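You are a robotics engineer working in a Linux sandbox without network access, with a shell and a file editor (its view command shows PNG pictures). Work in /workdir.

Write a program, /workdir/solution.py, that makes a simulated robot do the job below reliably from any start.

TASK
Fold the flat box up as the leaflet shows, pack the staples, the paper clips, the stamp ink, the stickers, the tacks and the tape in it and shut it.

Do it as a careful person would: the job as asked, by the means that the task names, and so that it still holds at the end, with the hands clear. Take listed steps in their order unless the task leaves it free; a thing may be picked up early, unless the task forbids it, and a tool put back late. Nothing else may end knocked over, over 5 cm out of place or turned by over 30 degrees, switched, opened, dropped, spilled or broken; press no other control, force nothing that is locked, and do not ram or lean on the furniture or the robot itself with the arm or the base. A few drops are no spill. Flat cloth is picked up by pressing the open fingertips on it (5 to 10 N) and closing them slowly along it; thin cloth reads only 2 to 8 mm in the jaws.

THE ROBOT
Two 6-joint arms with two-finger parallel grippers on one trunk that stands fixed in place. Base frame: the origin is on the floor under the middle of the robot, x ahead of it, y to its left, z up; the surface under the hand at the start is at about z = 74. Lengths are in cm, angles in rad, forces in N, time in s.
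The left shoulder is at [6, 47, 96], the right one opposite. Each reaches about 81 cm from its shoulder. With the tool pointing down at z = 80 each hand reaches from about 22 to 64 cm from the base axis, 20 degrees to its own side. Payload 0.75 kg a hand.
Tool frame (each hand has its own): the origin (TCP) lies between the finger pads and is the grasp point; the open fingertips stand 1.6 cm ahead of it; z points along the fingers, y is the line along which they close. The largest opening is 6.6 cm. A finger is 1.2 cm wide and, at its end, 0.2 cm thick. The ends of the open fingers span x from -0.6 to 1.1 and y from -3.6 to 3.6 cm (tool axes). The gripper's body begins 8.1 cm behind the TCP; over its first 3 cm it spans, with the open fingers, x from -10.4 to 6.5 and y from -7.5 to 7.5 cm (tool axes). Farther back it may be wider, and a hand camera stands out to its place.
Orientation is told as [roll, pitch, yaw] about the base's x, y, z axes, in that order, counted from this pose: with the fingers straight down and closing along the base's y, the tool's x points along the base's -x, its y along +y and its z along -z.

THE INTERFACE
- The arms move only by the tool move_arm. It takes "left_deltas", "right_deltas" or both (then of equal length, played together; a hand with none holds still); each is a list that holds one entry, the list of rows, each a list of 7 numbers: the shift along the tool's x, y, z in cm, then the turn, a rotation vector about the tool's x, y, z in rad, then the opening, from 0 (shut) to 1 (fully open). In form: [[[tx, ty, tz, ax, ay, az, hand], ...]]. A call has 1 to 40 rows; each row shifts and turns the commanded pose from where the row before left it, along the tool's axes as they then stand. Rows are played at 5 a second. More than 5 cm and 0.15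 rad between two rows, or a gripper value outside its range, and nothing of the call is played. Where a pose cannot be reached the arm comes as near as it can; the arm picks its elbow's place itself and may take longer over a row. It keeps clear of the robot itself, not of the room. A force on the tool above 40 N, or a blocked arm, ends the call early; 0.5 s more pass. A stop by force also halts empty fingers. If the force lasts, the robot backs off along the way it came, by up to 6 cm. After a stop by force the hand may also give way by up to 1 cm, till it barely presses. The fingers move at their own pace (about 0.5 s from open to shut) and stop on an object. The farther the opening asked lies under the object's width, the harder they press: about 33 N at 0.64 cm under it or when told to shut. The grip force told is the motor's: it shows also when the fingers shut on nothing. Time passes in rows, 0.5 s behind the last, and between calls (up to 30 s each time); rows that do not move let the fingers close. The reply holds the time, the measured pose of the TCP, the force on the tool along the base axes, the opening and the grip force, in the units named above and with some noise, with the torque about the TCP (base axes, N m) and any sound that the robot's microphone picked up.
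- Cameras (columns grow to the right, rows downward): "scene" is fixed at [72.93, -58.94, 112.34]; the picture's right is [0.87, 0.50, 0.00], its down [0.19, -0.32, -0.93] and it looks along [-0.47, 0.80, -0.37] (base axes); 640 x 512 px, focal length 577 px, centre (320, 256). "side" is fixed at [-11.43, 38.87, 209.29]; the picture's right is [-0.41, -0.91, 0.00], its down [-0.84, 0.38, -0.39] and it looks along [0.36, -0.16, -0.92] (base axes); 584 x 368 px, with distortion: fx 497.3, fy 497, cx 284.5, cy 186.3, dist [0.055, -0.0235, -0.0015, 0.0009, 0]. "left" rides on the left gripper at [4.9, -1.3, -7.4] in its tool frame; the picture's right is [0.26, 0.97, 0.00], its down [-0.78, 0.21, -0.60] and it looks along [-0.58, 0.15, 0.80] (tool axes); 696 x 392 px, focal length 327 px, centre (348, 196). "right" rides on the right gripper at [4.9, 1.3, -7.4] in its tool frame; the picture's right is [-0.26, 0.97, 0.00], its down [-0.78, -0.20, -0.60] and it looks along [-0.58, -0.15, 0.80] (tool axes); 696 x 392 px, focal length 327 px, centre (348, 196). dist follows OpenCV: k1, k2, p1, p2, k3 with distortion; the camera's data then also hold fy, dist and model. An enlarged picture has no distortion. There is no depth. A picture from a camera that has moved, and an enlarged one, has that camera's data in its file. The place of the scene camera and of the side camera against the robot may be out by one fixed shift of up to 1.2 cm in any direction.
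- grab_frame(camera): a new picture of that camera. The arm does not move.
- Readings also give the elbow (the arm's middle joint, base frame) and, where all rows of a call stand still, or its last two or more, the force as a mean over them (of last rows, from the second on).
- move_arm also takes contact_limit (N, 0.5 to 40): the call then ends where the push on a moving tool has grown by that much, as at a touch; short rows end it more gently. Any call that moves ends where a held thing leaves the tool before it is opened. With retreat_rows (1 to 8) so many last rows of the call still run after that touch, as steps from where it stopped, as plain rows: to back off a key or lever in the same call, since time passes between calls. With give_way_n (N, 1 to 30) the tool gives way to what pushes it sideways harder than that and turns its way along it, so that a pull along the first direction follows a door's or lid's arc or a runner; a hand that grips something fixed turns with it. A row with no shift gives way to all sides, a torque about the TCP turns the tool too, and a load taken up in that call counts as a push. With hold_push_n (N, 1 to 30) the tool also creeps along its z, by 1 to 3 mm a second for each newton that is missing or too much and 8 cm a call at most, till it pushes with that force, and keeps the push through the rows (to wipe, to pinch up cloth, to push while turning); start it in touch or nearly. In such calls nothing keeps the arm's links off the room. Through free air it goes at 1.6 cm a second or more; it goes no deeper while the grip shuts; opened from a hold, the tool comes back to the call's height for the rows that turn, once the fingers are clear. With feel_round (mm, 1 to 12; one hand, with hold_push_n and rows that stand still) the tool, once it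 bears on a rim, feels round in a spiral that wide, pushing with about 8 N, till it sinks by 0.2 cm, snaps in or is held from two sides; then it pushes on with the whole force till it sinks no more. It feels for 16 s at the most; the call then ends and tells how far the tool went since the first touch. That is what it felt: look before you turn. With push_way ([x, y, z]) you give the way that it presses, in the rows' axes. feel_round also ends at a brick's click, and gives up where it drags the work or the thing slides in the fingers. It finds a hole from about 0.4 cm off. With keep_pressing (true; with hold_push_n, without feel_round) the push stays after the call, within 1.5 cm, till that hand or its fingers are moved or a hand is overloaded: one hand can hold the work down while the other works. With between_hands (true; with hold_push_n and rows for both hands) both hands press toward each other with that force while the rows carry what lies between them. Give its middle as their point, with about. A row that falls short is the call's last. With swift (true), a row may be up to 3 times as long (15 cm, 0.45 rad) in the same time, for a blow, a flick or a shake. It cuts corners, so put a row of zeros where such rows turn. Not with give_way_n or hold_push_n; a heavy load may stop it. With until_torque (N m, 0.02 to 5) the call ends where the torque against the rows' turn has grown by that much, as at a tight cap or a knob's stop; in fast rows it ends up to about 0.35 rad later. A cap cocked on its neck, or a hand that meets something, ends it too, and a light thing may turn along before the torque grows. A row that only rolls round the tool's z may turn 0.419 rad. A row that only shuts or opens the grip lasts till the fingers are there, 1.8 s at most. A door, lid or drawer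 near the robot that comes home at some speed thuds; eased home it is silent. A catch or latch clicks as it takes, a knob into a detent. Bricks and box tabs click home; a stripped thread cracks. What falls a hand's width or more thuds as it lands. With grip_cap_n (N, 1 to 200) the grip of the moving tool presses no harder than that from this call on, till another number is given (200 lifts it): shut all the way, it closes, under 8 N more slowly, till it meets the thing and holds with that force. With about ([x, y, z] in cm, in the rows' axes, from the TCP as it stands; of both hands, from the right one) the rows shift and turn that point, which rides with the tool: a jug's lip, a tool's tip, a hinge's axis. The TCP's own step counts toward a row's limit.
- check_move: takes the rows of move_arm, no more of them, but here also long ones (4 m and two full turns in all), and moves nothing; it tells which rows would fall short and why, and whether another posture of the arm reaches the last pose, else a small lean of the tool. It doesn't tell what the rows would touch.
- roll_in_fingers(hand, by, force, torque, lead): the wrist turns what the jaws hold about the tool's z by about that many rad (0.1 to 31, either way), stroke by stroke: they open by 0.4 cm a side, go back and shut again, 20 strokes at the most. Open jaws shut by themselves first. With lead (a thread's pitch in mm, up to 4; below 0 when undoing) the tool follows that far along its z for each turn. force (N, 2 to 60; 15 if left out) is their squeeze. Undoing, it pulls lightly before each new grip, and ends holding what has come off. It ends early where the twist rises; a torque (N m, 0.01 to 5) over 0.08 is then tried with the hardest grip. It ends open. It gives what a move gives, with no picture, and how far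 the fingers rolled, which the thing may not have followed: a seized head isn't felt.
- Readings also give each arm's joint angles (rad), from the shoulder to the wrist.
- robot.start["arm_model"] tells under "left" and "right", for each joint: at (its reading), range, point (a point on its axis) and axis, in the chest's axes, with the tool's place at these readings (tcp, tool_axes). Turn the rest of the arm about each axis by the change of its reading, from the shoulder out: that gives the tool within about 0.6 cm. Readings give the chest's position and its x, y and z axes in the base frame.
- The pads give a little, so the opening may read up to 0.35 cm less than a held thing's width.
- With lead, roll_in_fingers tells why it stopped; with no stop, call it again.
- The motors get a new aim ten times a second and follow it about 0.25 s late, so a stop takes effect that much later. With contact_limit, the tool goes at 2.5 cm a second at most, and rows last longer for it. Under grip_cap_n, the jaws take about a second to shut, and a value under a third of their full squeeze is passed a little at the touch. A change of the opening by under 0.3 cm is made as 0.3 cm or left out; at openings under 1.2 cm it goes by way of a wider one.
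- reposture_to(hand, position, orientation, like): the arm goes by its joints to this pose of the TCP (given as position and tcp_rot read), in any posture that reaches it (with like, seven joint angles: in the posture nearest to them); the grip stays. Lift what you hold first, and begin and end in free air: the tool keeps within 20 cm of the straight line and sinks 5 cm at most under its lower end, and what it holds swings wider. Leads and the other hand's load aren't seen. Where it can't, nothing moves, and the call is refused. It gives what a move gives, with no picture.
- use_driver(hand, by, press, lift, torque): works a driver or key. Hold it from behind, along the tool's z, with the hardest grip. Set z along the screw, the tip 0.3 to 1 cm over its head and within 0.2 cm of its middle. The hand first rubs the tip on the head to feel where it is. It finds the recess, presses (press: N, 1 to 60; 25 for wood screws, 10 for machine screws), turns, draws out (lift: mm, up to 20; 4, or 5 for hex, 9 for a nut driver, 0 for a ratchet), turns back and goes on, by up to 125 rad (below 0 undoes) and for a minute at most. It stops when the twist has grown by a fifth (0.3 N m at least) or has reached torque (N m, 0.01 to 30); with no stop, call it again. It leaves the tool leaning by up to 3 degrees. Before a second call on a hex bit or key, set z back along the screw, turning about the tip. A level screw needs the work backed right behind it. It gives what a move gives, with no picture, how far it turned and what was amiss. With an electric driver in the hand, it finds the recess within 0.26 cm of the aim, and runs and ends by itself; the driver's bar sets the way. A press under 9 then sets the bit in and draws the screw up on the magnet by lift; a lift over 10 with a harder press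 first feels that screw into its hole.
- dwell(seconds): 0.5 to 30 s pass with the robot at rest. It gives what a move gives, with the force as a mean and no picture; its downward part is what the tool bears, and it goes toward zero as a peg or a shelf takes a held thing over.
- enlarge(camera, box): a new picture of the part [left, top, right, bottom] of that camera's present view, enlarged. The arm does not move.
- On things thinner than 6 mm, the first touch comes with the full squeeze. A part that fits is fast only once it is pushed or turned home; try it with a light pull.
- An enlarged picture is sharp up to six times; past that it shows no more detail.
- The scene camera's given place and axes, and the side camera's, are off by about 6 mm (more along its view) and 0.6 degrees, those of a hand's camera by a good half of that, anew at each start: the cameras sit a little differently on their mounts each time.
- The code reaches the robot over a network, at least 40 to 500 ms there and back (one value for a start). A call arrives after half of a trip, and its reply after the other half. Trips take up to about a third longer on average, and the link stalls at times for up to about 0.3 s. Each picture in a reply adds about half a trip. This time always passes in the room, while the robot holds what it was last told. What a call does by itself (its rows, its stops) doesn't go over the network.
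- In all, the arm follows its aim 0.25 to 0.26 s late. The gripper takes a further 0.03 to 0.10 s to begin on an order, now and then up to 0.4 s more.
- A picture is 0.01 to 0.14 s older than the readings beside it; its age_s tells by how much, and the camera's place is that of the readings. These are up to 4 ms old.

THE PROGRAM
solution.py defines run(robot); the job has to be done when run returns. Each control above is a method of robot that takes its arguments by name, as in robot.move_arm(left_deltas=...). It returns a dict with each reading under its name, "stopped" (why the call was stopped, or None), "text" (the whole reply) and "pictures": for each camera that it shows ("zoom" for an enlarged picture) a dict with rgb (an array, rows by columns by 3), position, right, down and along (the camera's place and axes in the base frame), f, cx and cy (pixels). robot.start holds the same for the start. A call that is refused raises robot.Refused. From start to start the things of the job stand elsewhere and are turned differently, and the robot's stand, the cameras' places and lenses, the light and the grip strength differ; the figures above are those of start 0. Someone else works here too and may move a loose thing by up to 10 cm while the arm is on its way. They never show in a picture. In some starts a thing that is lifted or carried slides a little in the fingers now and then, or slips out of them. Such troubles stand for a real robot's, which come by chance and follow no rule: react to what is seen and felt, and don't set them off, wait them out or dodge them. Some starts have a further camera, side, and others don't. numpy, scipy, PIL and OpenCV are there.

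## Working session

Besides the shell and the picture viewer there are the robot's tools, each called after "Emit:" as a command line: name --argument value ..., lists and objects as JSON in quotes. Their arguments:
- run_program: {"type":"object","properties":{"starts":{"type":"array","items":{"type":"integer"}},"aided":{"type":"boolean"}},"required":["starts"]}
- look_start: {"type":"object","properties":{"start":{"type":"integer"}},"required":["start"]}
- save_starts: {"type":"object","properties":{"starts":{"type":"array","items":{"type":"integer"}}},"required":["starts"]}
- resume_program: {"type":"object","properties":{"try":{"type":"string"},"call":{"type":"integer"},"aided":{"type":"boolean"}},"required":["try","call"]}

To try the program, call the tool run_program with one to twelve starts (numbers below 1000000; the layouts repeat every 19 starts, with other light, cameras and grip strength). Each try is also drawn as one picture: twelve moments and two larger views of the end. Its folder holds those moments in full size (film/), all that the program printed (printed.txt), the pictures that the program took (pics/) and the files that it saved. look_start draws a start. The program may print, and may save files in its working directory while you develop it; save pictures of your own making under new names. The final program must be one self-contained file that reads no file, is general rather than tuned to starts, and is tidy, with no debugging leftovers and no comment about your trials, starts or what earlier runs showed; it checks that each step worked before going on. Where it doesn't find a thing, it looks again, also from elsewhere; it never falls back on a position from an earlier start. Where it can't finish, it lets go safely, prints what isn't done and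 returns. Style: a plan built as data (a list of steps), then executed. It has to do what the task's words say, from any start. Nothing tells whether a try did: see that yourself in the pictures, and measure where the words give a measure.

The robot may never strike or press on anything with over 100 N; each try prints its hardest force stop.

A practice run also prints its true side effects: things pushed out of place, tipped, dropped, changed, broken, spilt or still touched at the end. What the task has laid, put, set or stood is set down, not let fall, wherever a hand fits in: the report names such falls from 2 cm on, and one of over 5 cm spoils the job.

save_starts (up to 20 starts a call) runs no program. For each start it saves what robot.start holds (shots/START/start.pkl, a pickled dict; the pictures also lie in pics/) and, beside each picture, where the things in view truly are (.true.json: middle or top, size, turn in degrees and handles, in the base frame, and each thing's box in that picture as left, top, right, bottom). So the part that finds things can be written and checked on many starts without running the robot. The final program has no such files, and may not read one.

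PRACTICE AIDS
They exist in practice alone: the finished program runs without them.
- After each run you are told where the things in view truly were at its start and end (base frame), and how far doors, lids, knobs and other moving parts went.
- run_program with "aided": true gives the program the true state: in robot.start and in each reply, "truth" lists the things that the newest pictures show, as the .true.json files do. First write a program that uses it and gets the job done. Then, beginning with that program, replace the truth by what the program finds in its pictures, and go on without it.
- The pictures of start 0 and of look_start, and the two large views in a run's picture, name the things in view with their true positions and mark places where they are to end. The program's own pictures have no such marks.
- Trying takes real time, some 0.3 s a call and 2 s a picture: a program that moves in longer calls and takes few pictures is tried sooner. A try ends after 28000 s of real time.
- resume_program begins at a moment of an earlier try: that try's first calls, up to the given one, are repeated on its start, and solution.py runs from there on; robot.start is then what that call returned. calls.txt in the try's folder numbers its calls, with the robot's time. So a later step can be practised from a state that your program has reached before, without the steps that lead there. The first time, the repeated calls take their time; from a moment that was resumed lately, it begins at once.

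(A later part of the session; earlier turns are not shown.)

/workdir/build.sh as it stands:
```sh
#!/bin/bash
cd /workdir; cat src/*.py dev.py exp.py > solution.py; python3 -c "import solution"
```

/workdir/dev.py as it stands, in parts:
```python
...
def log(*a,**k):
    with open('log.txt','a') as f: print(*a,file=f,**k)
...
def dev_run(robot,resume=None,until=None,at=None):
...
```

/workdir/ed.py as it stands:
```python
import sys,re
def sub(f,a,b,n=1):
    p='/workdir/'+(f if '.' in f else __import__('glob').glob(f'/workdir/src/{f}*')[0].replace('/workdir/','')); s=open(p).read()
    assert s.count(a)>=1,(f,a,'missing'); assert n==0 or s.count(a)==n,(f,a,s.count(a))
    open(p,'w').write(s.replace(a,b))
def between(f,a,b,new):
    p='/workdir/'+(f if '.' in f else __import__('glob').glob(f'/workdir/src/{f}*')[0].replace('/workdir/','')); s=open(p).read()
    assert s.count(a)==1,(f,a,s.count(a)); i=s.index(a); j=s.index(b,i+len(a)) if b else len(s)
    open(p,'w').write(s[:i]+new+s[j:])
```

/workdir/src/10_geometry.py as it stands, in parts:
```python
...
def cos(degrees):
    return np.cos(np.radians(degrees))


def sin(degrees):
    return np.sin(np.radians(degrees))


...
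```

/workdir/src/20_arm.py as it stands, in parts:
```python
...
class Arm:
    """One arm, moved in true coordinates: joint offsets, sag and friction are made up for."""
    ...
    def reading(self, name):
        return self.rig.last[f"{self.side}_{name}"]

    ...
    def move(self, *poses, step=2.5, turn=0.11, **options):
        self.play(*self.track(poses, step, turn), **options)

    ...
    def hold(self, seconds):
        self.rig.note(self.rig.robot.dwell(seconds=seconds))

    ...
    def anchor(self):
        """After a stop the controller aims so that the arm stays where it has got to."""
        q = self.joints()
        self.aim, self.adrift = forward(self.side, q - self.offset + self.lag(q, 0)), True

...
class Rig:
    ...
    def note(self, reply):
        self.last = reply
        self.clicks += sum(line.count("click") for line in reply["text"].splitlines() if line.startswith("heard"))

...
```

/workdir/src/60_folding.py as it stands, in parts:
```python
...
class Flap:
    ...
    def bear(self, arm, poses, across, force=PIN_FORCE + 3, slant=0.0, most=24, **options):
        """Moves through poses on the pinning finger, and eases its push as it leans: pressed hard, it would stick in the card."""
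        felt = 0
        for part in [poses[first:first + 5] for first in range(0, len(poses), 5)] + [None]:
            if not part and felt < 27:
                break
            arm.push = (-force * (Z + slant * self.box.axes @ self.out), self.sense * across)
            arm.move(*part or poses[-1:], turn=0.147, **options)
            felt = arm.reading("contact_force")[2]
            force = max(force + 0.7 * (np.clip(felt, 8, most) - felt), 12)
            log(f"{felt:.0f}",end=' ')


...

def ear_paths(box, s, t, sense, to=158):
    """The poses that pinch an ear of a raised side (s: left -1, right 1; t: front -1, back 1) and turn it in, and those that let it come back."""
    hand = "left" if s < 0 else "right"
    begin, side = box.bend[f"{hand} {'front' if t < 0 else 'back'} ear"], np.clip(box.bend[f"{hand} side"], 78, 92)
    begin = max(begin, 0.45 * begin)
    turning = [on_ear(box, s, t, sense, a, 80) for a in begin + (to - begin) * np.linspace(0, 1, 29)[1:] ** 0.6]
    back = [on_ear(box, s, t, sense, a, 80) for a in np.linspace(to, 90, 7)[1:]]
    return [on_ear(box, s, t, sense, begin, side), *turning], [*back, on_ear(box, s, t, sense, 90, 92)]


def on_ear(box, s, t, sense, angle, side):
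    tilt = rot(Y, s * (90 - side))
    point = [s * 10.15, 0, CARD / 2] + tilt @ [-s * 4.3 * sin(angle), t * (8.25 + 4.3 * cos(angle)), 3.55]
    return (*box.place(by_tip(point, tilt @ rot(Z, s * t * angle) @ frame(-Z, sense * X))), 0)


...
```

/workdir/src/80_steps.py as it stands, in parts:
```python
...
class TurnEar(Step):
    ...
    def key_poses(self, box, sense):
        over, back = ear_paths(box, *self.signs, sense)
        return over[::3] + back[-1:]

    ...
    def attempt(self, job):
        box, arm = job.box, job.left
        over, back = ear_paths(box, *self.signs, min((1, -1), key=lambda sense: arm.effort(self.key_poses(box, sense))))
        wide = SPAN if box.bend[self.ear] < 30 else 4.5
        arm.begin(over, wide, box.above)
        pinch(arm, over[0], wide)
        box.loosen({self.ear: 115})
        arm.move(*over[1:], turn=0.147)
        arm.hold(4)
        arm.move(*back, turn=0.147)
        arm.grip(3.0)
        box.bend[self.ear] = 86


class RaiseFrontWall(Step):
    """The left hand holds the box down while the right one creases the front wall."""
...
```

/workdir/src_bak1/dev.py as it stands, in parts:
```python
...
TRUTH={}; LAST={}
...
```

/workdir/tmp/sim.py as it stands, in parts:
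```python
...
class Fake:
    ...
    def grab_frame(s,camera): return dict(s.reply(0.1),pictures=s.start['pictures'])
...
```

```bash
cd /workdir && cp -r src src_bak7 && cat > e_.py <<'EOF'
from ed import *
sub('60','''            felt = arm.reading("contact_force")[2]
            force = max(''','''            if arm.reading("contact_force")[2] < 4 and force > 15:  # The controller has let up, as it does when card leaves the jaws.
                log('LETUP',end=' ')
                arm.anchor()
                arm.move((part or poses)[-1], **options)
            felt = arm.reading("contact_force")[2]
            force = max(''')
between('60','def ear_paths(','def on_ear(','''def ear_paths(box, s, t, sense, to=158):
    """The poses that pinch an ear of a raised side (s: left -1, right 1; t: front -1, back 1) and turn it in,
    those that bend it the rest of the way, and those that let it come back."""
    hand = "left" if s < 0 else "right"
    begin, side = box.bend[f"{hand} {'front' if t < 0 else 'back'} ear"], np.clip(box.bend[f"{hand} side"], 78, 92)
    begin = max(begin, 0.45 * begin)
    parts = begin + (125 - begin) * np.linspace(0, 1, 19)[1:] ** 0.7, np.linspace(125, to, 9)[1:], np.linspace(to, 90, 7)[1:]
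    turning, bending, back = [[on_ear(box, s, t, sense, a, 80) for a in part] for part in parts]
    return [on_ear(box, s, t, sense, begin, side), *turning], bending, [*back, on_ear(box, s, t, sense, 90, 92)]


''')
sub('80','''        over, back = ear_paths(box, *self.signs, sense)
        return over[::3] + back[-1:]''','''        over, bend, back = ear_paths(box, *self.signs, sense)
        return over[::3] + bend[1::3] + back[-1:]''')
sub('80','''        over, back = ear_paths(box, *self.signs, min(''','''        over, bend, back = ear_paths(box, *self.signs, min(''')
sub('80','''        arm.move(*over[1:], turn=0.147)
        arm.hold(4)
''','''        arm.move(*over[1:], turn=0.147)
        say('125',arm,box) #dev
        arm.push = (-PRESS * Z, 0.0)  # Without this push, the whole box turns with the ear.
        arm.move(*bend)
        arm.hold(4)
        say('bent',arm,box) #dev
        arm.push = Arm.push
''')
EOF
python3 e_.py; cat > exp.py <<'EOF'
PRESS=7
_say=say
def say(tag,arm,box=None):
    arm.rig.note(dict(arm.rig.last,truth=arm.rig.robot.grab_frame(camera='scene')['truth'])); _say(tag,arm,box); log('yaw',TRUTH['flat box']['yaw'],end=' ')
def run(robot):
    dev_run(robot,resume=('121_start45',314),until=lambda s:s.name.startswith('raise the inner'))
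EOF
./build.sh; grep -n "def between" -A8 ed.py
```

```text
6:def between(f,a,b,new):
7-    p='/workdir/'+(f if '.' in f else __import__('glob').glob(f'/workdir/src/{f}*')[0].replace('/workdir/','')); s=open(p).read()
8-    assert s.count(a)==1,(f,a,s.count(a)); i=s.index(a); j=s.index(b,i+len(a)) if b else len(s)
9-    open(p,'w').write(s[:i]+new+s[j:])
```

Emit:
resume_program --try "121_start45" --call 310 --aided true

```text
start 45: the program ran to its end; ended at 649 s after 62 calls; force stops 0; side effects: none; picture: runs/124_start45/film.png
truly, at the start (base frame, cm): flat box middle [26.5, 5.1, 74.1], turned 13.0 degrees; staples middle [35.6, -34.9, 75.3], turned 5.0 degrees; flat box inside top [26.5, 5.3, 74.3], turned 13.0 degrees; paper clips middle [44.4, -34.5, 75.4], turned -2.0 degrees; stamp ink middle [35.3, -27.1, 75.7], turned 4.0 degrees; stickers middle [44.1, -26.7, 75.3], turned 0.0 degrees; tacks middle [35.0, -19.3, 75.4], turned 7.0 degrees; tape middle [43.8, -18.9, 75.3], turned -1.0 degrees; grey goods tray middle [39.7, -26.9, 74.6], turned 2.0 degrees; flat box front wall middle [29.0, -5.9, 74.1], turned to -0.0 degrees (shut 90.0, open 0.0); flat box wall top middle [29.6, -8.8, 74.1], turned to -0.0 degrees (shut 90.0, open 0.0); flat box right side middle [39.0, 7.9, 74.1], turned to 0.0 degrees (shut 90.0, open 0.0); flat box inner wall middle [30.3, -11.7, 74.1], turned to -0.0 degrees (shut 90.0, open 0.0); flat box right front ear middle [41.5, -3.1, 74.1], turned to -0.0 degrees (shut 90.0, open 0.0); flat box left side middle [14.0, 2.3, 74.1], turned to 0.0 degrees (shut 90.0, open 0.0); flat box left front ear middle [16.5, -8.6, 74.1], turned to -0.0 degrees (shut 90.0, open 0.0)
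truly, at the end (base frame, cm): flat box middle [35.5, 43.5, 74.2], turned -19.0 degrees; staples middle [35.6, -34.9, 75.3], turned 5.0 degrees; flat box inside top [35.5, 43.7, 74.3], turned -19.0 degrees; paper clips middle [44.4, -34.5, 75.4], turned -2.0 degrees; stamp ink middle [35.3, -27.1, 75.7], turned 4.0 degrees; stickers middle [44.1, -26.7, 75.3], turned 0.0 degrees; tacks middle [35.0, -19.3, 75.4], turned 7.0 degrees; tape middle [43.8, -18.9, 75.3], turned -1.0 degrees; flat box right front ear middle [39.8, 33.0, 77.0], turned to 85.3 degrees (shut 90.0, open 0.0); flat box left front ear middle [26.0, 37.8, 76.7], turned to 87.5 degrees (shut 90.0, open 0.0); flat box front wall middle [31.9, 32.8, 74.2], turned to 0.2 degrees (shut 90.0, open 0.0); flat box wall top middle [30.9, 29.9, 74.2], turned to 0.0 degrees (shut 90.0, open 0.0); flat box right side middle [45.3, 40.2, 76.8], turned to 86.5 degrees (shut 90.0, open 0.0); flat box inner wall middle [30.0, 27.1, 74.2], turned to -0.0 degrees (shut 90.0, open 0.0); flat box left side middle [25.9, 46.7, 76.8], turned to 91.4 degrees (shut 90.0, open 0.0); flat box right back ear middle [45.3, 49.5, 77.0], turned to 80.4 degrees (shut 90.0, open 0.0)
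truly, parts that move: flat box front wall turns from 90 (shut) to 0 (open) degrees: -0 at the start, -0 to 0.6 on the way, 0.2 at the end; flat box wall top turns from 90 (shut) to 0 (open) degrees: -0 at the start, -0 to 0.1 on the way, 0 at the end; flat box right side turns from 90 (shut) to 0 (open) degrees: 0 at the start, 0 to 146.2 on the way, 86.5 at the end; flat box inner wall turns from 90 (shut) to 0 (open) degrees: -0 at the start, -0 to -0 on the way, -0 at the end; flat box right front ear turns from 90 (shut) to 0 (open) degrees: -0 at the start, -22.8 to 151.7 on the way, 85.3 at the end; flat box left side turns from 90 (shut) to 0 (open) degrees: 0 at the start, 0 to 157.2 on the way, 91.4 at the end; flat box left front ear turns from 90 (shut) to 0 (open) degrees: -0 at the start, -68 to 155.2 on the way, 87.5 at the end; flat box lid turns from 90 (shut) to 0 (open) degrees: 0 at the start, -0.2 to 0.1 on the way, -0 at the end
```

```bash
cd /workdir; cut -c1-200 runs/124_start45/log.txt
```

```text
 @314 ..
#318 right back ear/0 41.4,47.6,-33 err=-0.4,0.6,-0.2 RBE=-7(-8) 
   125 5.4,3.3 F=0,-1 o=0.2 db=1.9,-2.7,1 RBE=114 RS=78 LBE=82 RFE=-8 LS=92 yaw -23.0 
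   bent 4.0,2.8 F=2,5 o=0.2 db=2.5,-3.4,0 RBE=141 yaw -19.0 ..
#333 right back ear/1 41.7,44.4,-20 RBE=73(76) 
   125 5.4,3.4 F=1,1 o=0.2 db=-0.1,-1.0,0 RBE=125 RS=82 yaw -20.0 
   bent 4.4,3.3 F=3,13 o=0.3 db=1.3,-2.5,0 RBE=145 RS=77 yaw -11.0 ..
#348 right back ear/2 41.9,42.5,-10 err=0.1,0.3,-0.1 RBE=78(80)  @348 .
#350 right front ear/0 41.9,42.5,-10 err=0.1,0.3,0.0 RFE=-7(-8) 
  slide [ 41.86  42.48 -10.18] -> [ 35.36  42.48 -13.18] margin -2.3 -> 4.0
..
#363 right front ear/0 35.5,42.8,-13 err=0.0,0.3,-0.2 RFE=-9(-8) 
   125 -5.9,3.6 F=1,1 o=0.2  RFE=122 RS=81 LFE=88 RBE=80 yaw -16.0 
   bent -4.5,3.3 F=0,10 o=0.2 db=0.4,0.6,0 RFE=152 RS=77 yaw -18.0 .
#376 right front ear/1 36.0,43.3,-18 RFE=82(85) RBE=70(80)  @376 
```

```bash
cd /workdir && cat > e_.py <<'EOF'
from ed import *
sub('60','[-s * 4.3 * sin(angle), t * (8.25 + 4.3 * cos(angle)), 3.55]','[-s * 4.8 * sin(angle), t * (8.25 + 4.8 * cos(angle)), 3.6]')
sub('60','def ear_paths(box, s, t, sense, to=158)','def ear_paths(box, s, t, sense, to=165)')
EOF
python3 e_.py; ./build.sh
```

```text
(no output)
```

Emit:
resume_program --try "121_start45" --call 310 --aided true

```text
start 45: the program ran to its end; ended at 681 s after 81 calls; force stops 0; side effects: none; picture: runs/125_start45/film.png
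truly, at the start (base frame, cm): flat box middle [26.5, 5.1, 74.1], turned 13.0 degrees; staples middle [35.6, -34.9, 75.3], turned 5.0 degrees; flat box inside top [26.5, 5.3, 74.3], turned 13.0 degrees; paper clips middle [44.4, -34.5, 75.4], turned -2.0 degrees; stamp ink middle [35.3, -27.1, 75.7], turned 4.0 degrees; stickers middle [44.1, -26.7, 75.3], turned 0.0 degrees; tacks middle [35.0, -19.3, 75.4], turned 7.0 degrees; tape middle [43.8, -18.9, 75.3], turned -1.0 degrees; grey goods tray middle [39.7, -26.9, 74.6], turned 2.0 degrees; flat box front wall middle [29.0, -5.9, 74.1], turned to -0.0 degrees (shut 90.0, open 0.0); flat box wall top middle [29.6, -8.8, 74.1], turned to -0.0 degrees (shut 90.0, open 0.0); flat box right side middle [39.0, 7.9, 74.1], turned to 0.0 degrees (shut 90.0, open 0.0); flat box inner wall middle [30.3, -11.7, 74.1], turned to -0.0 degrees (shut 90.0, open 0.0); flat box right front ear middle [41.5, -3.1, 74.1], turned to -0.0 degrees (shut 90.0, open 0.0); flat box left side middle [14.0, 2.3, 74.1], turned to 0.0 degrees (shut 90.0, open 0.0); flat box left front ear middle [16.5, -8.6, 74.1], turned to -0.0 degrees (shut 90.0, open 0.0)
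truly, at the end (base frame, cm): flat box middle [36.5, 45.0, 74.1], turned -30.0 degrees; staples middle [35.6, -34.9, 75.3], turned 5.0 degrees; flat box inside top [36.6, 45.2, 74.3], turned -30.0 degrees; paper clips middle [44.4, -34.5, 75.4], turned -2.0 degrees; stamp ink middle [35.3, -27.1, 75.7], turned 4.0 degrees; stickers middle [44.1, -26.7, 75.3], turned 0.0 degrees; tacks middle [35.0, -19.3, 75.4], turned 7.0 degrees; tape middle [43.8, -18.9, 75.3], turned -1.0 degrees; flat box left front ear middle [26.1, 41.2, 76.7], turned to 87.5 degrees (shut 90.0, open 0.0); flat box right front ear middle [38.7, 34.0, 77.0], turned to 88.1 degrees (shut 90.0, open 0.0); flat box front wall middle [30.9, 35.2, 74.2], turned to 0.1 degrees (shut 90.0, open 0.0); flat box left side middle [27.7, 50.0, 76.8], turned to 91.5 degrees (shut 90.0, open 0.0); flat box wall top middle [29.4, 32.6, 74.2], turned to 0.0 degrees (shut 90.0, open 0.0); flat box right side middle [45.4, 39.9, 76.8], turned to 86.5 degrees (shut 90.0, open 0.0); flat box inner wall middle [27.9, 30.0, 74.2], turned to -0.0 degrees (shut 90.0, open 0.0); flat box left back ear middle [34.6, 56.1, 76.7], turned to 82.5 degrees (shut 90.0, open 0.0)
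truly, parts that move: flat box front wall turns from 90 (shut) to 0 (open) degrees: -0 at the start, -0 to 0.6 on the way, 0.1 at the end; flat box wall top turns from 90 (shut) to 0 (open) degrees: -0 at the start, -0 to -0 on the way, 0 at the end; flat box right side turns from 90 (shut) to 0 (open) degrees: 0 at the start, 0 to 90.5 on the way, 86.5 at the end; flat box inner wall turns from 90 (shut) to 0 (open) degrees: -0 at the start, -0 to -0 on the way, -0 at the end; flat box right front ear turns from 90 (shut) to 0 (open) degrees: -0 at the start, -7.5 to 160.8 on the way, 88.1 at the end; flat box left side turns from 90 (shut) to 0 (open) degrees: 0 at the start, 0 to 91.7 on the way, 91.5 at the end; flat box left front ear turns from 90 (shut) to 0 (open) degrees: -0 at the start, -0 to 87.5 on the way, 87.5 at the end; flat box right back ear turns from 90 (shut) to 0 (open) degrees: -7.7 at the start, -7.7 to 152.9 on the way, 81.8 at the end
```

```bash
cd /workdir; cut -c1-200 runs/125_start45/log.txt
```

```text
 @314 ..
#318 right back ear/0 41.4,47.6,-33 err=-0.3,0.6,-0.2 RBE=-8(-8) 
   125 5.2,3.5 F=1,-2 o=0.2 db=1.9,-2.3,1 RBE=115 RS=78 LBE=82 RFE=-8 LS=92 yaw -24.0 
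   bent 3.4,2.9 F=2,7 o=0.2 db=2.3,-3.0,0 RBE=149 yaw -20.0 ..
#333 right back ear/1 41.8,44.7,-21 RBE=75(78) 
   125 5.2,3.6 F=0,-0 o=0.2 db=-0.0,-0.9,0 RBE=125 RS=82 yaw -22.0 
   bent 3.7,3.4 F=3,14 o=0.3 db=1.3,-2.2,0 RBE=153 RS=77 yaw -14.0 ..
#348 right back ear/2 41.9,43.1,-13 err=0.1,0.4,0.1 RBE=79(82)  @348 ..
#352 right front ear/0 41.8,43.1,-13 err=0.0,0.4,0.1 RFE=-7(-8) 
  slide [ 41.83  43.11 -13.46] -> [ 35.08  43.11 -17.46] margin -1.6 -> 4.0
.[0.77 0.18].
#367 right front ear/0 35.3,43.4,-18 err=0.0,0.3,0.1 RFE=-8(-8) 
   125 -5.6,3.8 F=1,0 o=0.2 db=0.4,0.8,1 RFE=121 RS=80 LFE=88 RBE=82 yaw -22.0 
   bent -3.8,3.3 F=-1,8 o=0.2 db=1.1,1.7,0 RFE=154 RS=77 yaw -27.0 ..
#382 right front ear/1 36.7,44.6,-28 RFE=77(80) 
   125 -5.6,4.0 F=0,2 o=0.2  RFE=127 RS=86 yaw -27.0 
   bent -3.8,3.8 F=0,16 o=0.2 db=0.4,0.1,0 RFE=161 RS=79 yaw -29.0 .
#395 right front ear/2 37.2,44.8,-30 err=0.3,0.0,-0.1 RFE=82(88)  @395 
```

```bash
cd /workdir && cp src_bak7/80_steps.py src/80_steps.py && cat > e_.py <<'EOF'
from ed import *
sub('60','[-s * 4.8 * sin(angle), t * (8.25 + 4.8 * cos(angle)), 3.6]','[-s * 4.6 * sin(angle), t * (8.25 + 4.6 * cos(angle)), 3.55]')
between('60','def ear_paths(','def on_ear(','''def ear_paths(box, s, t, sense, to=162, free=104):
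    """The poses that pinch an ear of a raised side (s: left -1, right 1; t: front -1, back 1) and turn it in, and those that let it come back.
    It is let go before it is square: the box may have turned with it, and the hand would then unbend it."""
    hand = "left" if s < 0 else "right"
    begin, side = box.bend[f"{hand} {'front' if t < 0 else 'back'} ear"], np.clip(box.bend[f"{hand} side"], 78, 92)
    begin = max(begin, 0.45 * begin)
    turning = [on_ear(box, s, t, sense, a, 80) for a in begin + (to - begin) * np.linspace(0, 1, 29)[1:] ** 0.6]
    back = [on_ear(box, s, t, sense, a, 80) for a in np.linspace(to, free, 7)[1:]]
    return [on_ear(box, s, t, sense, begin, side), *turning], [*back, on_ear(box, s, t, sense, free, 92)]


''')
sub('80','''        arm.hold(4)
        arm.move(*back, turn=0.147)
''','''        arm.hold(4)
        say('bent',arm,box) #dev
        arm.move(*back, turn=0.147)
''')
EOF
python3 e_.py; ./build.sh
```

```text
(no output)
```

Emit:
resume_program --try "121_start45" --call 310 --aided true

```text
start 45: the program ran to its end; ended at 625 s after 47 calls; force stops 0; side effects: none; picture: runs/126_start45/film.png
truly, at the start (base frame, cm): flat box middle [26.5, 5.1, 74.1], turned 13.0 degrees; staples middle [35.6, -34.9, 75.3], turned 5.0 degrees; flat box inside top [26.5, 5.3, 74.3], turned 13.0 degrees; paper clips middle [44.4, -34.5, 75.4], turned -2.0 degrees; stamp ink middle [35.3, -27.1, 75.7], turned 4.0 degrees; stickers middle [44.1, -26.7, 75.3], turned 0.0 degrees; tacks middle [35.0, -19.3, 75.4], turned 7.0 degrees; tape middle [43.8, -18.9, 75.3], turned -1.0 degrees; grey goods tray middle [39.7, -26.9, 74.6], turned 2.0 degrees; flat box front wall middle [29.0, -5.9, 74.1],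 turned to -0.0 degrees (shut 90.0, open 0.0); flat box wall top middle [29.6, -8.8, 74.1], turned to -0.0 degrees (shut 90.0, open 0.0); flat box right side middle [39.0, 7.9, 74.1], turned to 0.0 degrees (shut 90.0, open 0.0); flat box inner wall middle [30.3, -11.7, 74.1], turned to -0.0 degrees (shut 90.0, open 0.0); flat box right front ear middle [41.5, -3.1, 74.1], turned to -0.0 degrees (shut 90.0, open 0.0); flat box left side middle [14.0, 2.3, 74.1], turned to 0.0 degrees (shut 90.0, open 0.0); flat box left front ear middle [16.5, -8.6, 74.1], turned to -0.0 degrees (shut 90.0, open 0.0)
truly, at the end (base frame, cm): flat box middle [37.8, 46.1, 74.1], turned -33.0 degrees; staples middle [35.6, -34.9, 75.3], turned 5.0 degrees; flat box inside top [37.9, 46.2, 74.3], turned -33.0 degrees; paper clips middle [44.4, -34.5, 75.4], turned -2.0 degrees; stamp ink middle [35.3, -27.1, 75.7], turned 4.0 degrees; stickers middle [44.1, -26.7, 75.3], turned 0.0 degrees; tacks middle [35.0, -19.3, 75.4], turned 7.0 degrees; tape middle [43.8, -18.9, 75.3], turned -1.0 degrees; flat box left side middle [29.3, 51.5, 76.8], turned to 91.5 degrees (shut 90.0, open 0.0); flat box left front ear middle [27.2, 42.8, 76.7], turned to 87.5 degrees (shut 90.0, open 0.0); flat box left back ear middle [36.5, 57.3, 76.7], turned to 82.5 degrees (shut 90.0, open 0.0); flat box front wall middle [31.7, 36.5, 74.2], turned to 0.2 degrees (shut 90.0, open 0.0); flat box right front ear middle [39.5, 35.0, 77.0], turned to 87.6 degrees (shut 90.0, open 0.0); flat box back wall middle [43.9, 55.6, 74.2], turned to 0.1 degrees (shut 90.0, open 0.0); flat box wall top middle [30.1, 34.0, 74.2], turned to 0.0 degrees (shut 90.0, open 0.0); flat box right back ear middle [48.7, 49.3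, 77.0], turned to 85.0 degrees (shut 90.0, open 0.0)
truly, parts that move: flat box front wall turns from 90 (shut) to 0 (open) degrees: -0 at the start, -0 to 0.6 on the way, 0.2 at the end; flat box wall top turns from 90 (shut) to 0 (open) degrees: -0 at the start, -0 to -0 on the way, 0 at the end; flat box right side turns from 90 (shut) to 0 (open) degrees: 0 at the start, 0 to 89.5 on the way, 86.4 at the end; flat box inner wall turns from 90 (shut) to 0 (open) degrees: -0 at the start, -0 to -0 on the way, -0 at the end; flat box right front ear turns from 90 (shut) to 0 (open) degrees: -0 at the start, -7.5 to 150.2 on the way, 87.6 at the end; flat box left side turns from 90 (shut) to 0 (open) degrees: 0 at the start, 0 to 91.7 on the way, 91.5 at the end; flat box left front ear turns from 90 (shut) to 0 (open) degrees: -0 at the start, -0 to 87.5 on the way, 87.5 at the end; flat box right back ear turns from 90 (shut) to 0 (open) degrees: -7.7 at the start, -7.7 to 146.3 on the way, 85 at the end
```

```bash
cd /workdir; cut -c1-200 runs/126_start45/log.txt
```

```text
 @314 ..
#318 right back ear/0 41.4,47.6,-33 err=-0.4,0.6,-0.2 RFE=2(-8) RBE=-7(-8) 
   bent 3.5,2.9 F=1,2 o=0.2 db=2.6,-3.2,0 RBE=146 RS=78 LBE=82 RFE=-8 LS=92 yaw -20.0 ..
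#331 right back ear/1 41.6,44.6,-20 err=-0.1,0.4,-0.2 RFE=2(-8) RBE=80(85)  @331 .
#334 right front ear/0 41.7,44.5,-19 err=0.1,0.3,0.2 RFE=-8(-8) 
  slide [ 41.68  44.54 -19.27] -> [ 36.18  44.54 -21.27] margin -0.6 -> 4.0
.
#346 right front ear/0 36.5,44.6,-21 err=0.0,0.3,0.3 RFE=-8(-8) 
   bent -3.9,3.3 F=0,2 o=0.2 db=1.6,1.8,1 RFE=150 RBE=85 LFE=88 yaw -31.0 ...
#361 right front ear/1 38.3,46.1,-33 RFE=83(88)  @361 
```

```bash
cd /workdir && sed -n 1,60p src/10_geometry.py; cat src/15_room.py src/30_view.py src/45_matching.py
```

```text
import re
from contextlib import suppress
from itertools import product

import cv2
import numpy as np
from scipy.ndimage import grey_erosion
from scipy.optimize import least_squares
from scipy.spatial import ConvexHull
from scipy.spatial.transform import Rotation

# ---------------------------------------------------------------- geometry

X, Y, Z = np.eye(3)
DOWN = np.diag([-1.0, 1.0, -1.0])


def cos(degrees):
    return np.cos(np.radians(degrees))


def sin(degrees):
    return np.sin(np.radians(degrees))


def unit(v):
    v = np.asarray(v, float)
    return v / np.linalg.norm(v)


def spin(vector):
    """Rotation matrix of a rotation vector."""
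    x, y, z = vector
    angle = (x * x + y * y + z * z) ** 0.5
    if angle < 1e-9:
        return np.eye(3)
    k = np.array([[0, -z, y], [z, 0, -x], [-y, x, 0]]) / angle
    return np.eye(3) + np.sin(angle) * k + (1 - np.cos(angle)) * k @ k


def rot(axis, degrees):
    return spin(unit(axis) * np.radians(degrees))


def turn_of(matrix):
    return Rotation.from_matrix(matrix).as_rotvec()


def frame(along, across):
    """Tool axes with the fingers pointing along one way and closing across another."""
    z = unit(along)
    y = unit(across - z * np.dot(across, z))
    return np.column_stack([np.cross(y, z), y, z])


def climb(score, start, steps, finest):
    """Walks uphill from a start, in ever smaller steps, down to a share of the first ones."""
    here, size = np.array(start, float), 1.0
    best = score(here)
    while size >= finest:
# ---------------------------------------------------------------- what stands round the box

TABLE = 74.0
BENCH_FRONT, BENCH_UNDERSIDE, BENCH_TOP = 18.4, 78.5, 91.0
LEAFLET_HALF, LEAFLET_HEIGHT = 22.0, 27.0
TRAY_HALF, TRAY_RIM, TRAY_FLOOR, GOODS_TOP = np.array([9.5, 12.5]), 1.2, 0.4, 3.0


class Room:
    """The robot's own bench and shoulders, the leaflet, the tray, and the part of the table that is known to be there."""

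    leaflet = tray = table = None

    def widen_table(self, points):
        self.table = ConvexHull(np.r_[np.array(points)[:, :2], self.table.points if self.table else np.zeros((0, 2))])

    def clearance(self, points, tray=True):
        """How far each point is from the nearest of these things."""
        x, z = points[..., 0], points[..., 2]
        gap = np.maximum(x - BENCH_FRONT, np.maximum(z - BENCH_TOP, BENCH_UNDERSIDE - z))
        for shoulder in SHOULDER.values():
            gap = np.minimum(gap, np.maximum(np.hypot(x - shoulder[0], points[..., 1] - shoulder[1]) - 10, z - shoulder[2] - 14))
        if self.leaflet:
            local = (points - self.leaflet[0]) @ self.leaflet[1]
            beside = np.maximum(np.abs(local[..., 1]) - LEAFLET_HALF, z - TABLE - LEAFLET_HEIGHT)
            gap = np.minimum(gap, np.maximum(-local[..., 0], beside))
        if self.tray and tray:
            beside = self.off_tray(points)
            gap = np.minimum(gap, np.minimum(np.maximum(beside, z - TABLE - TRAY_RIM), np.maximum(beside + 2, z - TABLE - GOODS_TOP)))
        return gap

    def off_tray(self, points):
        local = np.abs((points - self.tray[0]) @ self.tray[1][:, :2]) - TRAY_HALF
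        return np.maximum(local[..., 0], local[..., 1])

    def support(self, points):
        """How far inside the known part of the table each point lies."""
        return -(points[..., :2] @ self.table.equations[:, :2].T + self.table.equations[:, 2]).max(-1)

    def in_sight(self, eye, points):
        """Which points the bench does not hide."""
        edge = BENCH_FRONT - 1.9
        share = (edge - points[:, 0]) / np.maximum(eye[0] - points[:, 0], 0.1)
        return (points[:, 0] > edge) | (points[:, 2] + share * (eye[2] - points[:, 2]) < BENCH_UNDERSIDE)


# ---------------------------------------------------------------- pictures

GRID = np.dstack(np.meshgrid(np.arange(-10.0, 100.0), np.arange(-80.0, 100.0), [TABLE], indexing="ij"))


def ramp(values, low, high):
    return np.clip((values - low) / (high - low), 0, 1)


class View:
    """A picture, its colours told against the white of the table, and the camera that took it."""

    def __init__(self, picture, white=None):
        self.point = np.array(picture["position"], float)
        u, _, v = np.linalg.svd(np.column_stack([picture[k] for k in ("right", "down", "along")]))
        self.axes = u @ v
        self.focal, self.centre = picture["f"], np.array([picture["cx"], picture["cy"]], float) - 0.5
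        smooth = cv2.GaussianBlur(np.asarray(picture["rgb"], np.float32), (0, 0), 0.8)
        self.size = np.array(smooth.shape[1::-1])
        self.white = self.palest(smooth) if white is None else white
        self.colour = smooth / self.white
        self.light = self.colour.mean(2)
        self.warmth = (self.colour[..., 0] - self.colour[..., 2]) / (3 * self.light + 0.03)
        warm = ramp(self.warmth, 0.065, 0.1) * ramp(self.light, 0.25, 0.35) * (self.warmth < 0.25)
        # 1 where a pixel shows card, -1 where it shows something pale, 0 where it is too dark or too gaudy to tell.
        self.card = warm - ramp(-self.warmth, -0.065, -0.03) * ramp(self.light, 0.45, 0.55)

    @staticmethod
    def palest(image):
        pixels = image[::3, ::3].reshape(-1, 3)
        total = pixels.sum(1)
        bright = pixels[total > 0.75 * np.percentile(total, 95)]
        warmth = (bright[:, 0] - bright[:, 2]) / bright.sum(1)
        return np.median(bright[warmth < np.percentile(warmth, 30) + 0.04], 0)

    def project(self, points, camera=None):
        point, axes = camera or (self.point, self.axes)
        local = (points - point) @ axes
        return local[..., :2] / np.maximum(local[..., 2:], 0.5) * self.focal + self.centre

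    def ahead(self, points, camera=None):
        point, axes = camera or (self.point, self.axes)
        return (points - point) @ axes[:, 2] > 1.5

    def sample(self, image, pixels):
        return cv2.remap(image, np.float32(pixels), None, cv2.INTER_LINEAR)

    def read_at(self, image, points):
        """What a picture shows at a sheet of points in the room."""
        return self.sample(image, np.where(self.ahead(points)[..., None], self.project(points), -9))

    def on_plane(self, pixels, height):
        rays = np.c_[(pixels - self.centre) / self.focal, np.ones(len(pixels))] @ self.axes.T
        return self.point + rays * (height - self.point[2]) / np.minimum(rays[:, 2:], -0.01)

    def cover(self, shapes, camera=None, shrink=1):
        """The pixels that convex shapes cover, in a picture shrunk so many times."""
        mask = np.zeros(self.size[::-1] // shrink, np.uint8)
        for shape in shapes:
            shape = shape[self.ahead(shape, camera)]
            if len(shape) > 2:
                pixels = np.int32(((self.project(shape, camera) + 0.5) / shrink - 0.5) * 8)
                cv2.fillConvexPoly(mask, cv2.convexHull(pixels), 1, shift=3)
        return mask


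def best_fit(evidence, shapes, yaws, allowed=True):
    """Where on the table's grid, and how turned, flat shapes cover the most of the evidence and border on the least."""
    best = (-np.inf,)
    for yaw in yaws:
        inside = np.zeros((91, 91), np.uint8)
        for shape in shapes:
            corners = np.array(shape) @ rot(Z, yaw)[:2, :2].T + 45
            cv2.fillPoly(inside, [np.int32(corners[:, ::-1] * 16)], 1, shift=4)
        pattern = 2.0 * inside - cv2.dilate(inside, np.ones((9, 9), np.uint8))
        score = cv2.filter2D(evidence, -1, pattern / np.abs(pattern).sum(), borderType=cv2.BORDER_CONSTANT) * allowed
        cell = np.unravel_index(score.argmax(), score.shape)
        best = max(best, (score[cell], *GRID[cell][:2], yaw))
    return best


# ---------------------------------------------------------------- finding the box in pictures

def skyline(view, edges, camera=None):
    """The points of the box that stand out against the background: their numbers, places, pixels and outward normals."""
    points, ways, normals = edges
    eye = (camera or (view.point, view.axes))[0]
    points = points + normals * np.sign(((eye - points) * normals).sum(1))[:, None] * CARD / 2
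    mask, pixels = view.cover(np.split(points, CUTS), camera), view.project(points, camera)
    along = view.project(points + 0.05 * ways, camera) - pixels
    across = along[:, ::-1] * [1, -1] / (np.linalg.norm(along, axis=1)[:, None] + 1e-9)
    gaps = np.array([1.5, 3, 6, 9])[:, None, None] * across
    one, other = (view.sample(mask, pixels + k * gaps) for k in (1, -1))
    outward = 1.0 * (other[:2].all(0) & ~one.any(0)) - (one[:2].all(0) & ~other.any(0))
    inside = np.all((pixels > 10) & (pixels < view.size - 10), 1) & view.ahead(points, camera)
    kept = np.flatnonzero((outward != 0) & inside)
    return kept, points[kept], pixels[kept], (across * outward[:, None])[kept]


def card_ends(view, pixels, normals, reach):
    """For pixels near the card's edge: whether it is found within reach along each normal, and how far out."""
    steps = np.arange(-reach - 4, reach + 4.01, 0.5)
    line = pixels[:, None] + steps[:, None] * normals[:, None]
    warmth, card = view.sample(view.warmth, line), view.sample(view.card, line)
    drop = (warmth[:, 4:-12] - warmth[:, 12:-4]) * (card[:, :-16] > 0.3) * (card[:, 16:] < -0.3)
    best, rows = drop.argmax(1), np.arange(len(pixels))
    near = best[:, None] + 7 + np.arange(-4, 5)
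    weight = np.clip((warmth[:, :-2] - warmth[:, 2:])[rows[:, None], near], 0, None) ** 2 + 1e-12
    return drop[rows, best] > 0.05, (steps[near + 1] * weight).sum(1) / weight.sum(1)


def spot_blank(view, near=None):
    """The flat blank as one picture shows it, and how well it fits."""
    yaws = range(-60, 61, 4) if near is None else near.yaw + np.arange(-12, 13, 3)
    allowed = np.linalg.norm(GRID - (SHOULDER["left"] if near is None else near.origin), axis=2) < (70 if near is None else 14)
    fit, x, y, yaw = best_fit(view.read_at(view.card, GRID), [panel[3] for panel in PANELS.values()], yaws, allowed)
    return Box(x, y, TABLE, yaw), fit


def lock_on_blank(view, box):
    """Matches the blank's rim in a hand camera's picture whose place is known only roughly."""
    change, edges = np.zeros(6), box.edges()

    def camera(x):
        return view.point + x[:3], spin(x[3:]) @ view.axes

    def misfit(x):
        return np.r_[((view.project(points, camera(x)) - pixels) * normals).sum(1), x[:3] * 0.5, x[3:] * 5]

    for reach in (30, 20, 12, 6, 4):
        _, points, pixels, normals = skyline(view, edges, camera(change))
        if len(points) < 10:
            return np.zeros((0, 3)), np.zeros((0, 2)), np.zeros((0, 2))
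        found, out = card_ends(view, pixels, normals, reach)
        points, pixels, normals = points[found], (pixels + out[:, None] * normals)[found], normals[found]
        change = least_squares(misfit, change, loss="cauchy", f_scale=max(0.5, reach / 6)).x
    good = np.abs(misfit(change)[:-6]) < 0.8
    return (points[good] - box.origin) @ box.axes, pixels[good], normals[good]


def calibrate(rig, box, matches, touches=()):
    """Finds both arms' joint offsets and camera mounts, and the blank's place, from matched rims and from touches; tells each picture's misfit."""
    arms = (rig.left, rig.right)
    start = np.r_[rig.left.offset, rig.left.mount, rig.right.offset, rig.right.mount, box.origin, box.yaw]
    spread = np.tile(np.r_[0.02, 0.015, 0.015, 0.05, 0.05, 0.05, 0.3, 0.25, 0.4, [0.006] * 3], 2)

    def gaps(x):
        blank, own = Box(*x[24:]), dict(zip(arms, x[:24].reshape(2, 2, 6)))
        return [((view.project(blank.origin + rim @ blank.axes.T, view.arm.camera(view.joints, *own[view.arm])) - pixels) * normals).sum(1)
                for view, (rim, pixels, normals) in matches]

    def heights(x):
        own = dict(zip(arms, x[:24].reshape(2, 2, 6)))
        poses = [(*forward(arm.side, joints + own[arm][0]), height) for arm, joints, height in touches]
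        return np.array([point[2] + axes[2] @ [TIP_X, 0, TIP_Z] - 0.2 * abs(axes[2, 1]) - x[26] - height for point, axes, height in poses])

    if touches: log('touch before',heights(start)) #dev
    x = least_squares(lambda x: np.r_[np.concatenate(gaps(x)) * 0.3, np.repeat(heights(x), 9) * 6, x[:24] / spread, (x[26] - TABLE) * 5], start,
                      loss="soft_l1", x_scale=np.r_[spread, 1, 1, 1, 1]).x
    if touches: log('after',heights(x),'moved',x[24:]-start[24:],'mount',x[6:9],x[18:21],'misfit',np.mean(np.abs(np.concatenate(gaps(start)))).round(2),np.mean(np.abs(np.concatenate(gaps(x)))).round(2)) #dev
    for arm, (offset, mount) in zip(arms, x[:24].reshape(2, 2, 6)):
        arm.goal, arm.offset, arm.mount = arm.goal + offset - arm.offset, offset, mount
    box.origin, box.yaw = x[24:27], x[27]
    return np.array([np.mean(np.abs(own)) for own in gaps(x)])


def rough_state(box, views, spread, wide):
    """The state in which the box covers the most card and the least table, near its last one or, if wide, farther off."""
    halves, before = [cv2.resize(view.card, view.size // 2, interpolation=cv2.INTER_AREA) for view in views], box.state
    least, most = box.bounds()
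    free = np.flatnonzero(((spread > 6) | wide) & (most > least))
    free = free[free > 2]

    def score(state):
        panels = box.in_state(np.clip(state, least, most)).panels()
        covered = sum(half[view.cover(panels, shrink=2) > 0].sum() for view, half in zip(views, halves))
        return covered - np.sum(((state - before)[:3] * [2, 2, 1]) ** 2) - 0.5 * np.abs(state - before)[3:].sum()

    def rebent(state):
        for group in [free[spread[free] > 20], *free[:, None]]:
            angles = list(product(*[np.arange(least[slot], most[slot], 10 if len(group) < 3 else 20) for slot in group]))
            trials = np.tile(state, (len(angles), 1))
            trials[:, group] = angles
            state = max([state, *trials], key=score)
        return state

    def best(starts, steps, finest):
        return max((climb(score, start, steps, finest) for start in starts), key=lambda found: found[1])[0]

    still = np.zeros(len(CREASES))
    moved = best([before, *[before + np.r_[x, y, 0, still] for x, y in product((-7, 7), repeat=2) if wide]], np.r_[2, 2, 4, still], 0.25)
    steps = np.r_[1, 1, 2, still]
    steps[free] = 8
    return np.clip(best([rebent(before), rebent(moved)], steps, 0.2), least, most)


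def edge_slopes(view, points, normals, slopes, camera=None):
    """How far each point moves along its normal in the picture with each number of the box's state."""
    moved = view.project(points[:, None] + 0.01 * slopes, camera) - view.project(points, camera)[:, None]
    return np.einsum("nkp,np->nk", moved, normals) * 100


def refine_state(box, views, state, spread):
    """Draws the box's edges onto the card's; tells the state, how well it is known, and which share of the edges fit."""
    start = state
    for reach in (9, 6, 4, 3, 3):
        guess = box.in_state(state)
        edges, slopes = guess.edges(), guess.slopes()
        known, pull, agreed, denied = np.diag(spread ** -2.0), (start - state) / spread ** 2, 0, 0
        for view in views:
            kept, points, pixels, normals = skyline(view, edges)
            if len(kept):
                found, out = card_ends(view, pixels, normals, reach)
                slope, weight = edge_slopes(view, points, normals, slopes[kept]), found * EDGE_WEIGHT / (1 + (out * 2.5 / reach) ** 2)
                known, pull = known + slope.T * weight @ slope, pull + slope.T @ (weight * out)
                inner, outer = view.sample(view.card, pixels + np.array([-4, 4])[:, None, None] * normals)
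                agreed, denied = agreed + found.sum(), denied + np.sum(~found & ((inner < -0.5) | (outer > 0.5)))
        state = state + np.linalg.solve(known, pull)
    return np.clip(state, *box.bounds()), known, agreed / (agreed + denied + 5)


EDGE_WEIGHT = 0.05
```

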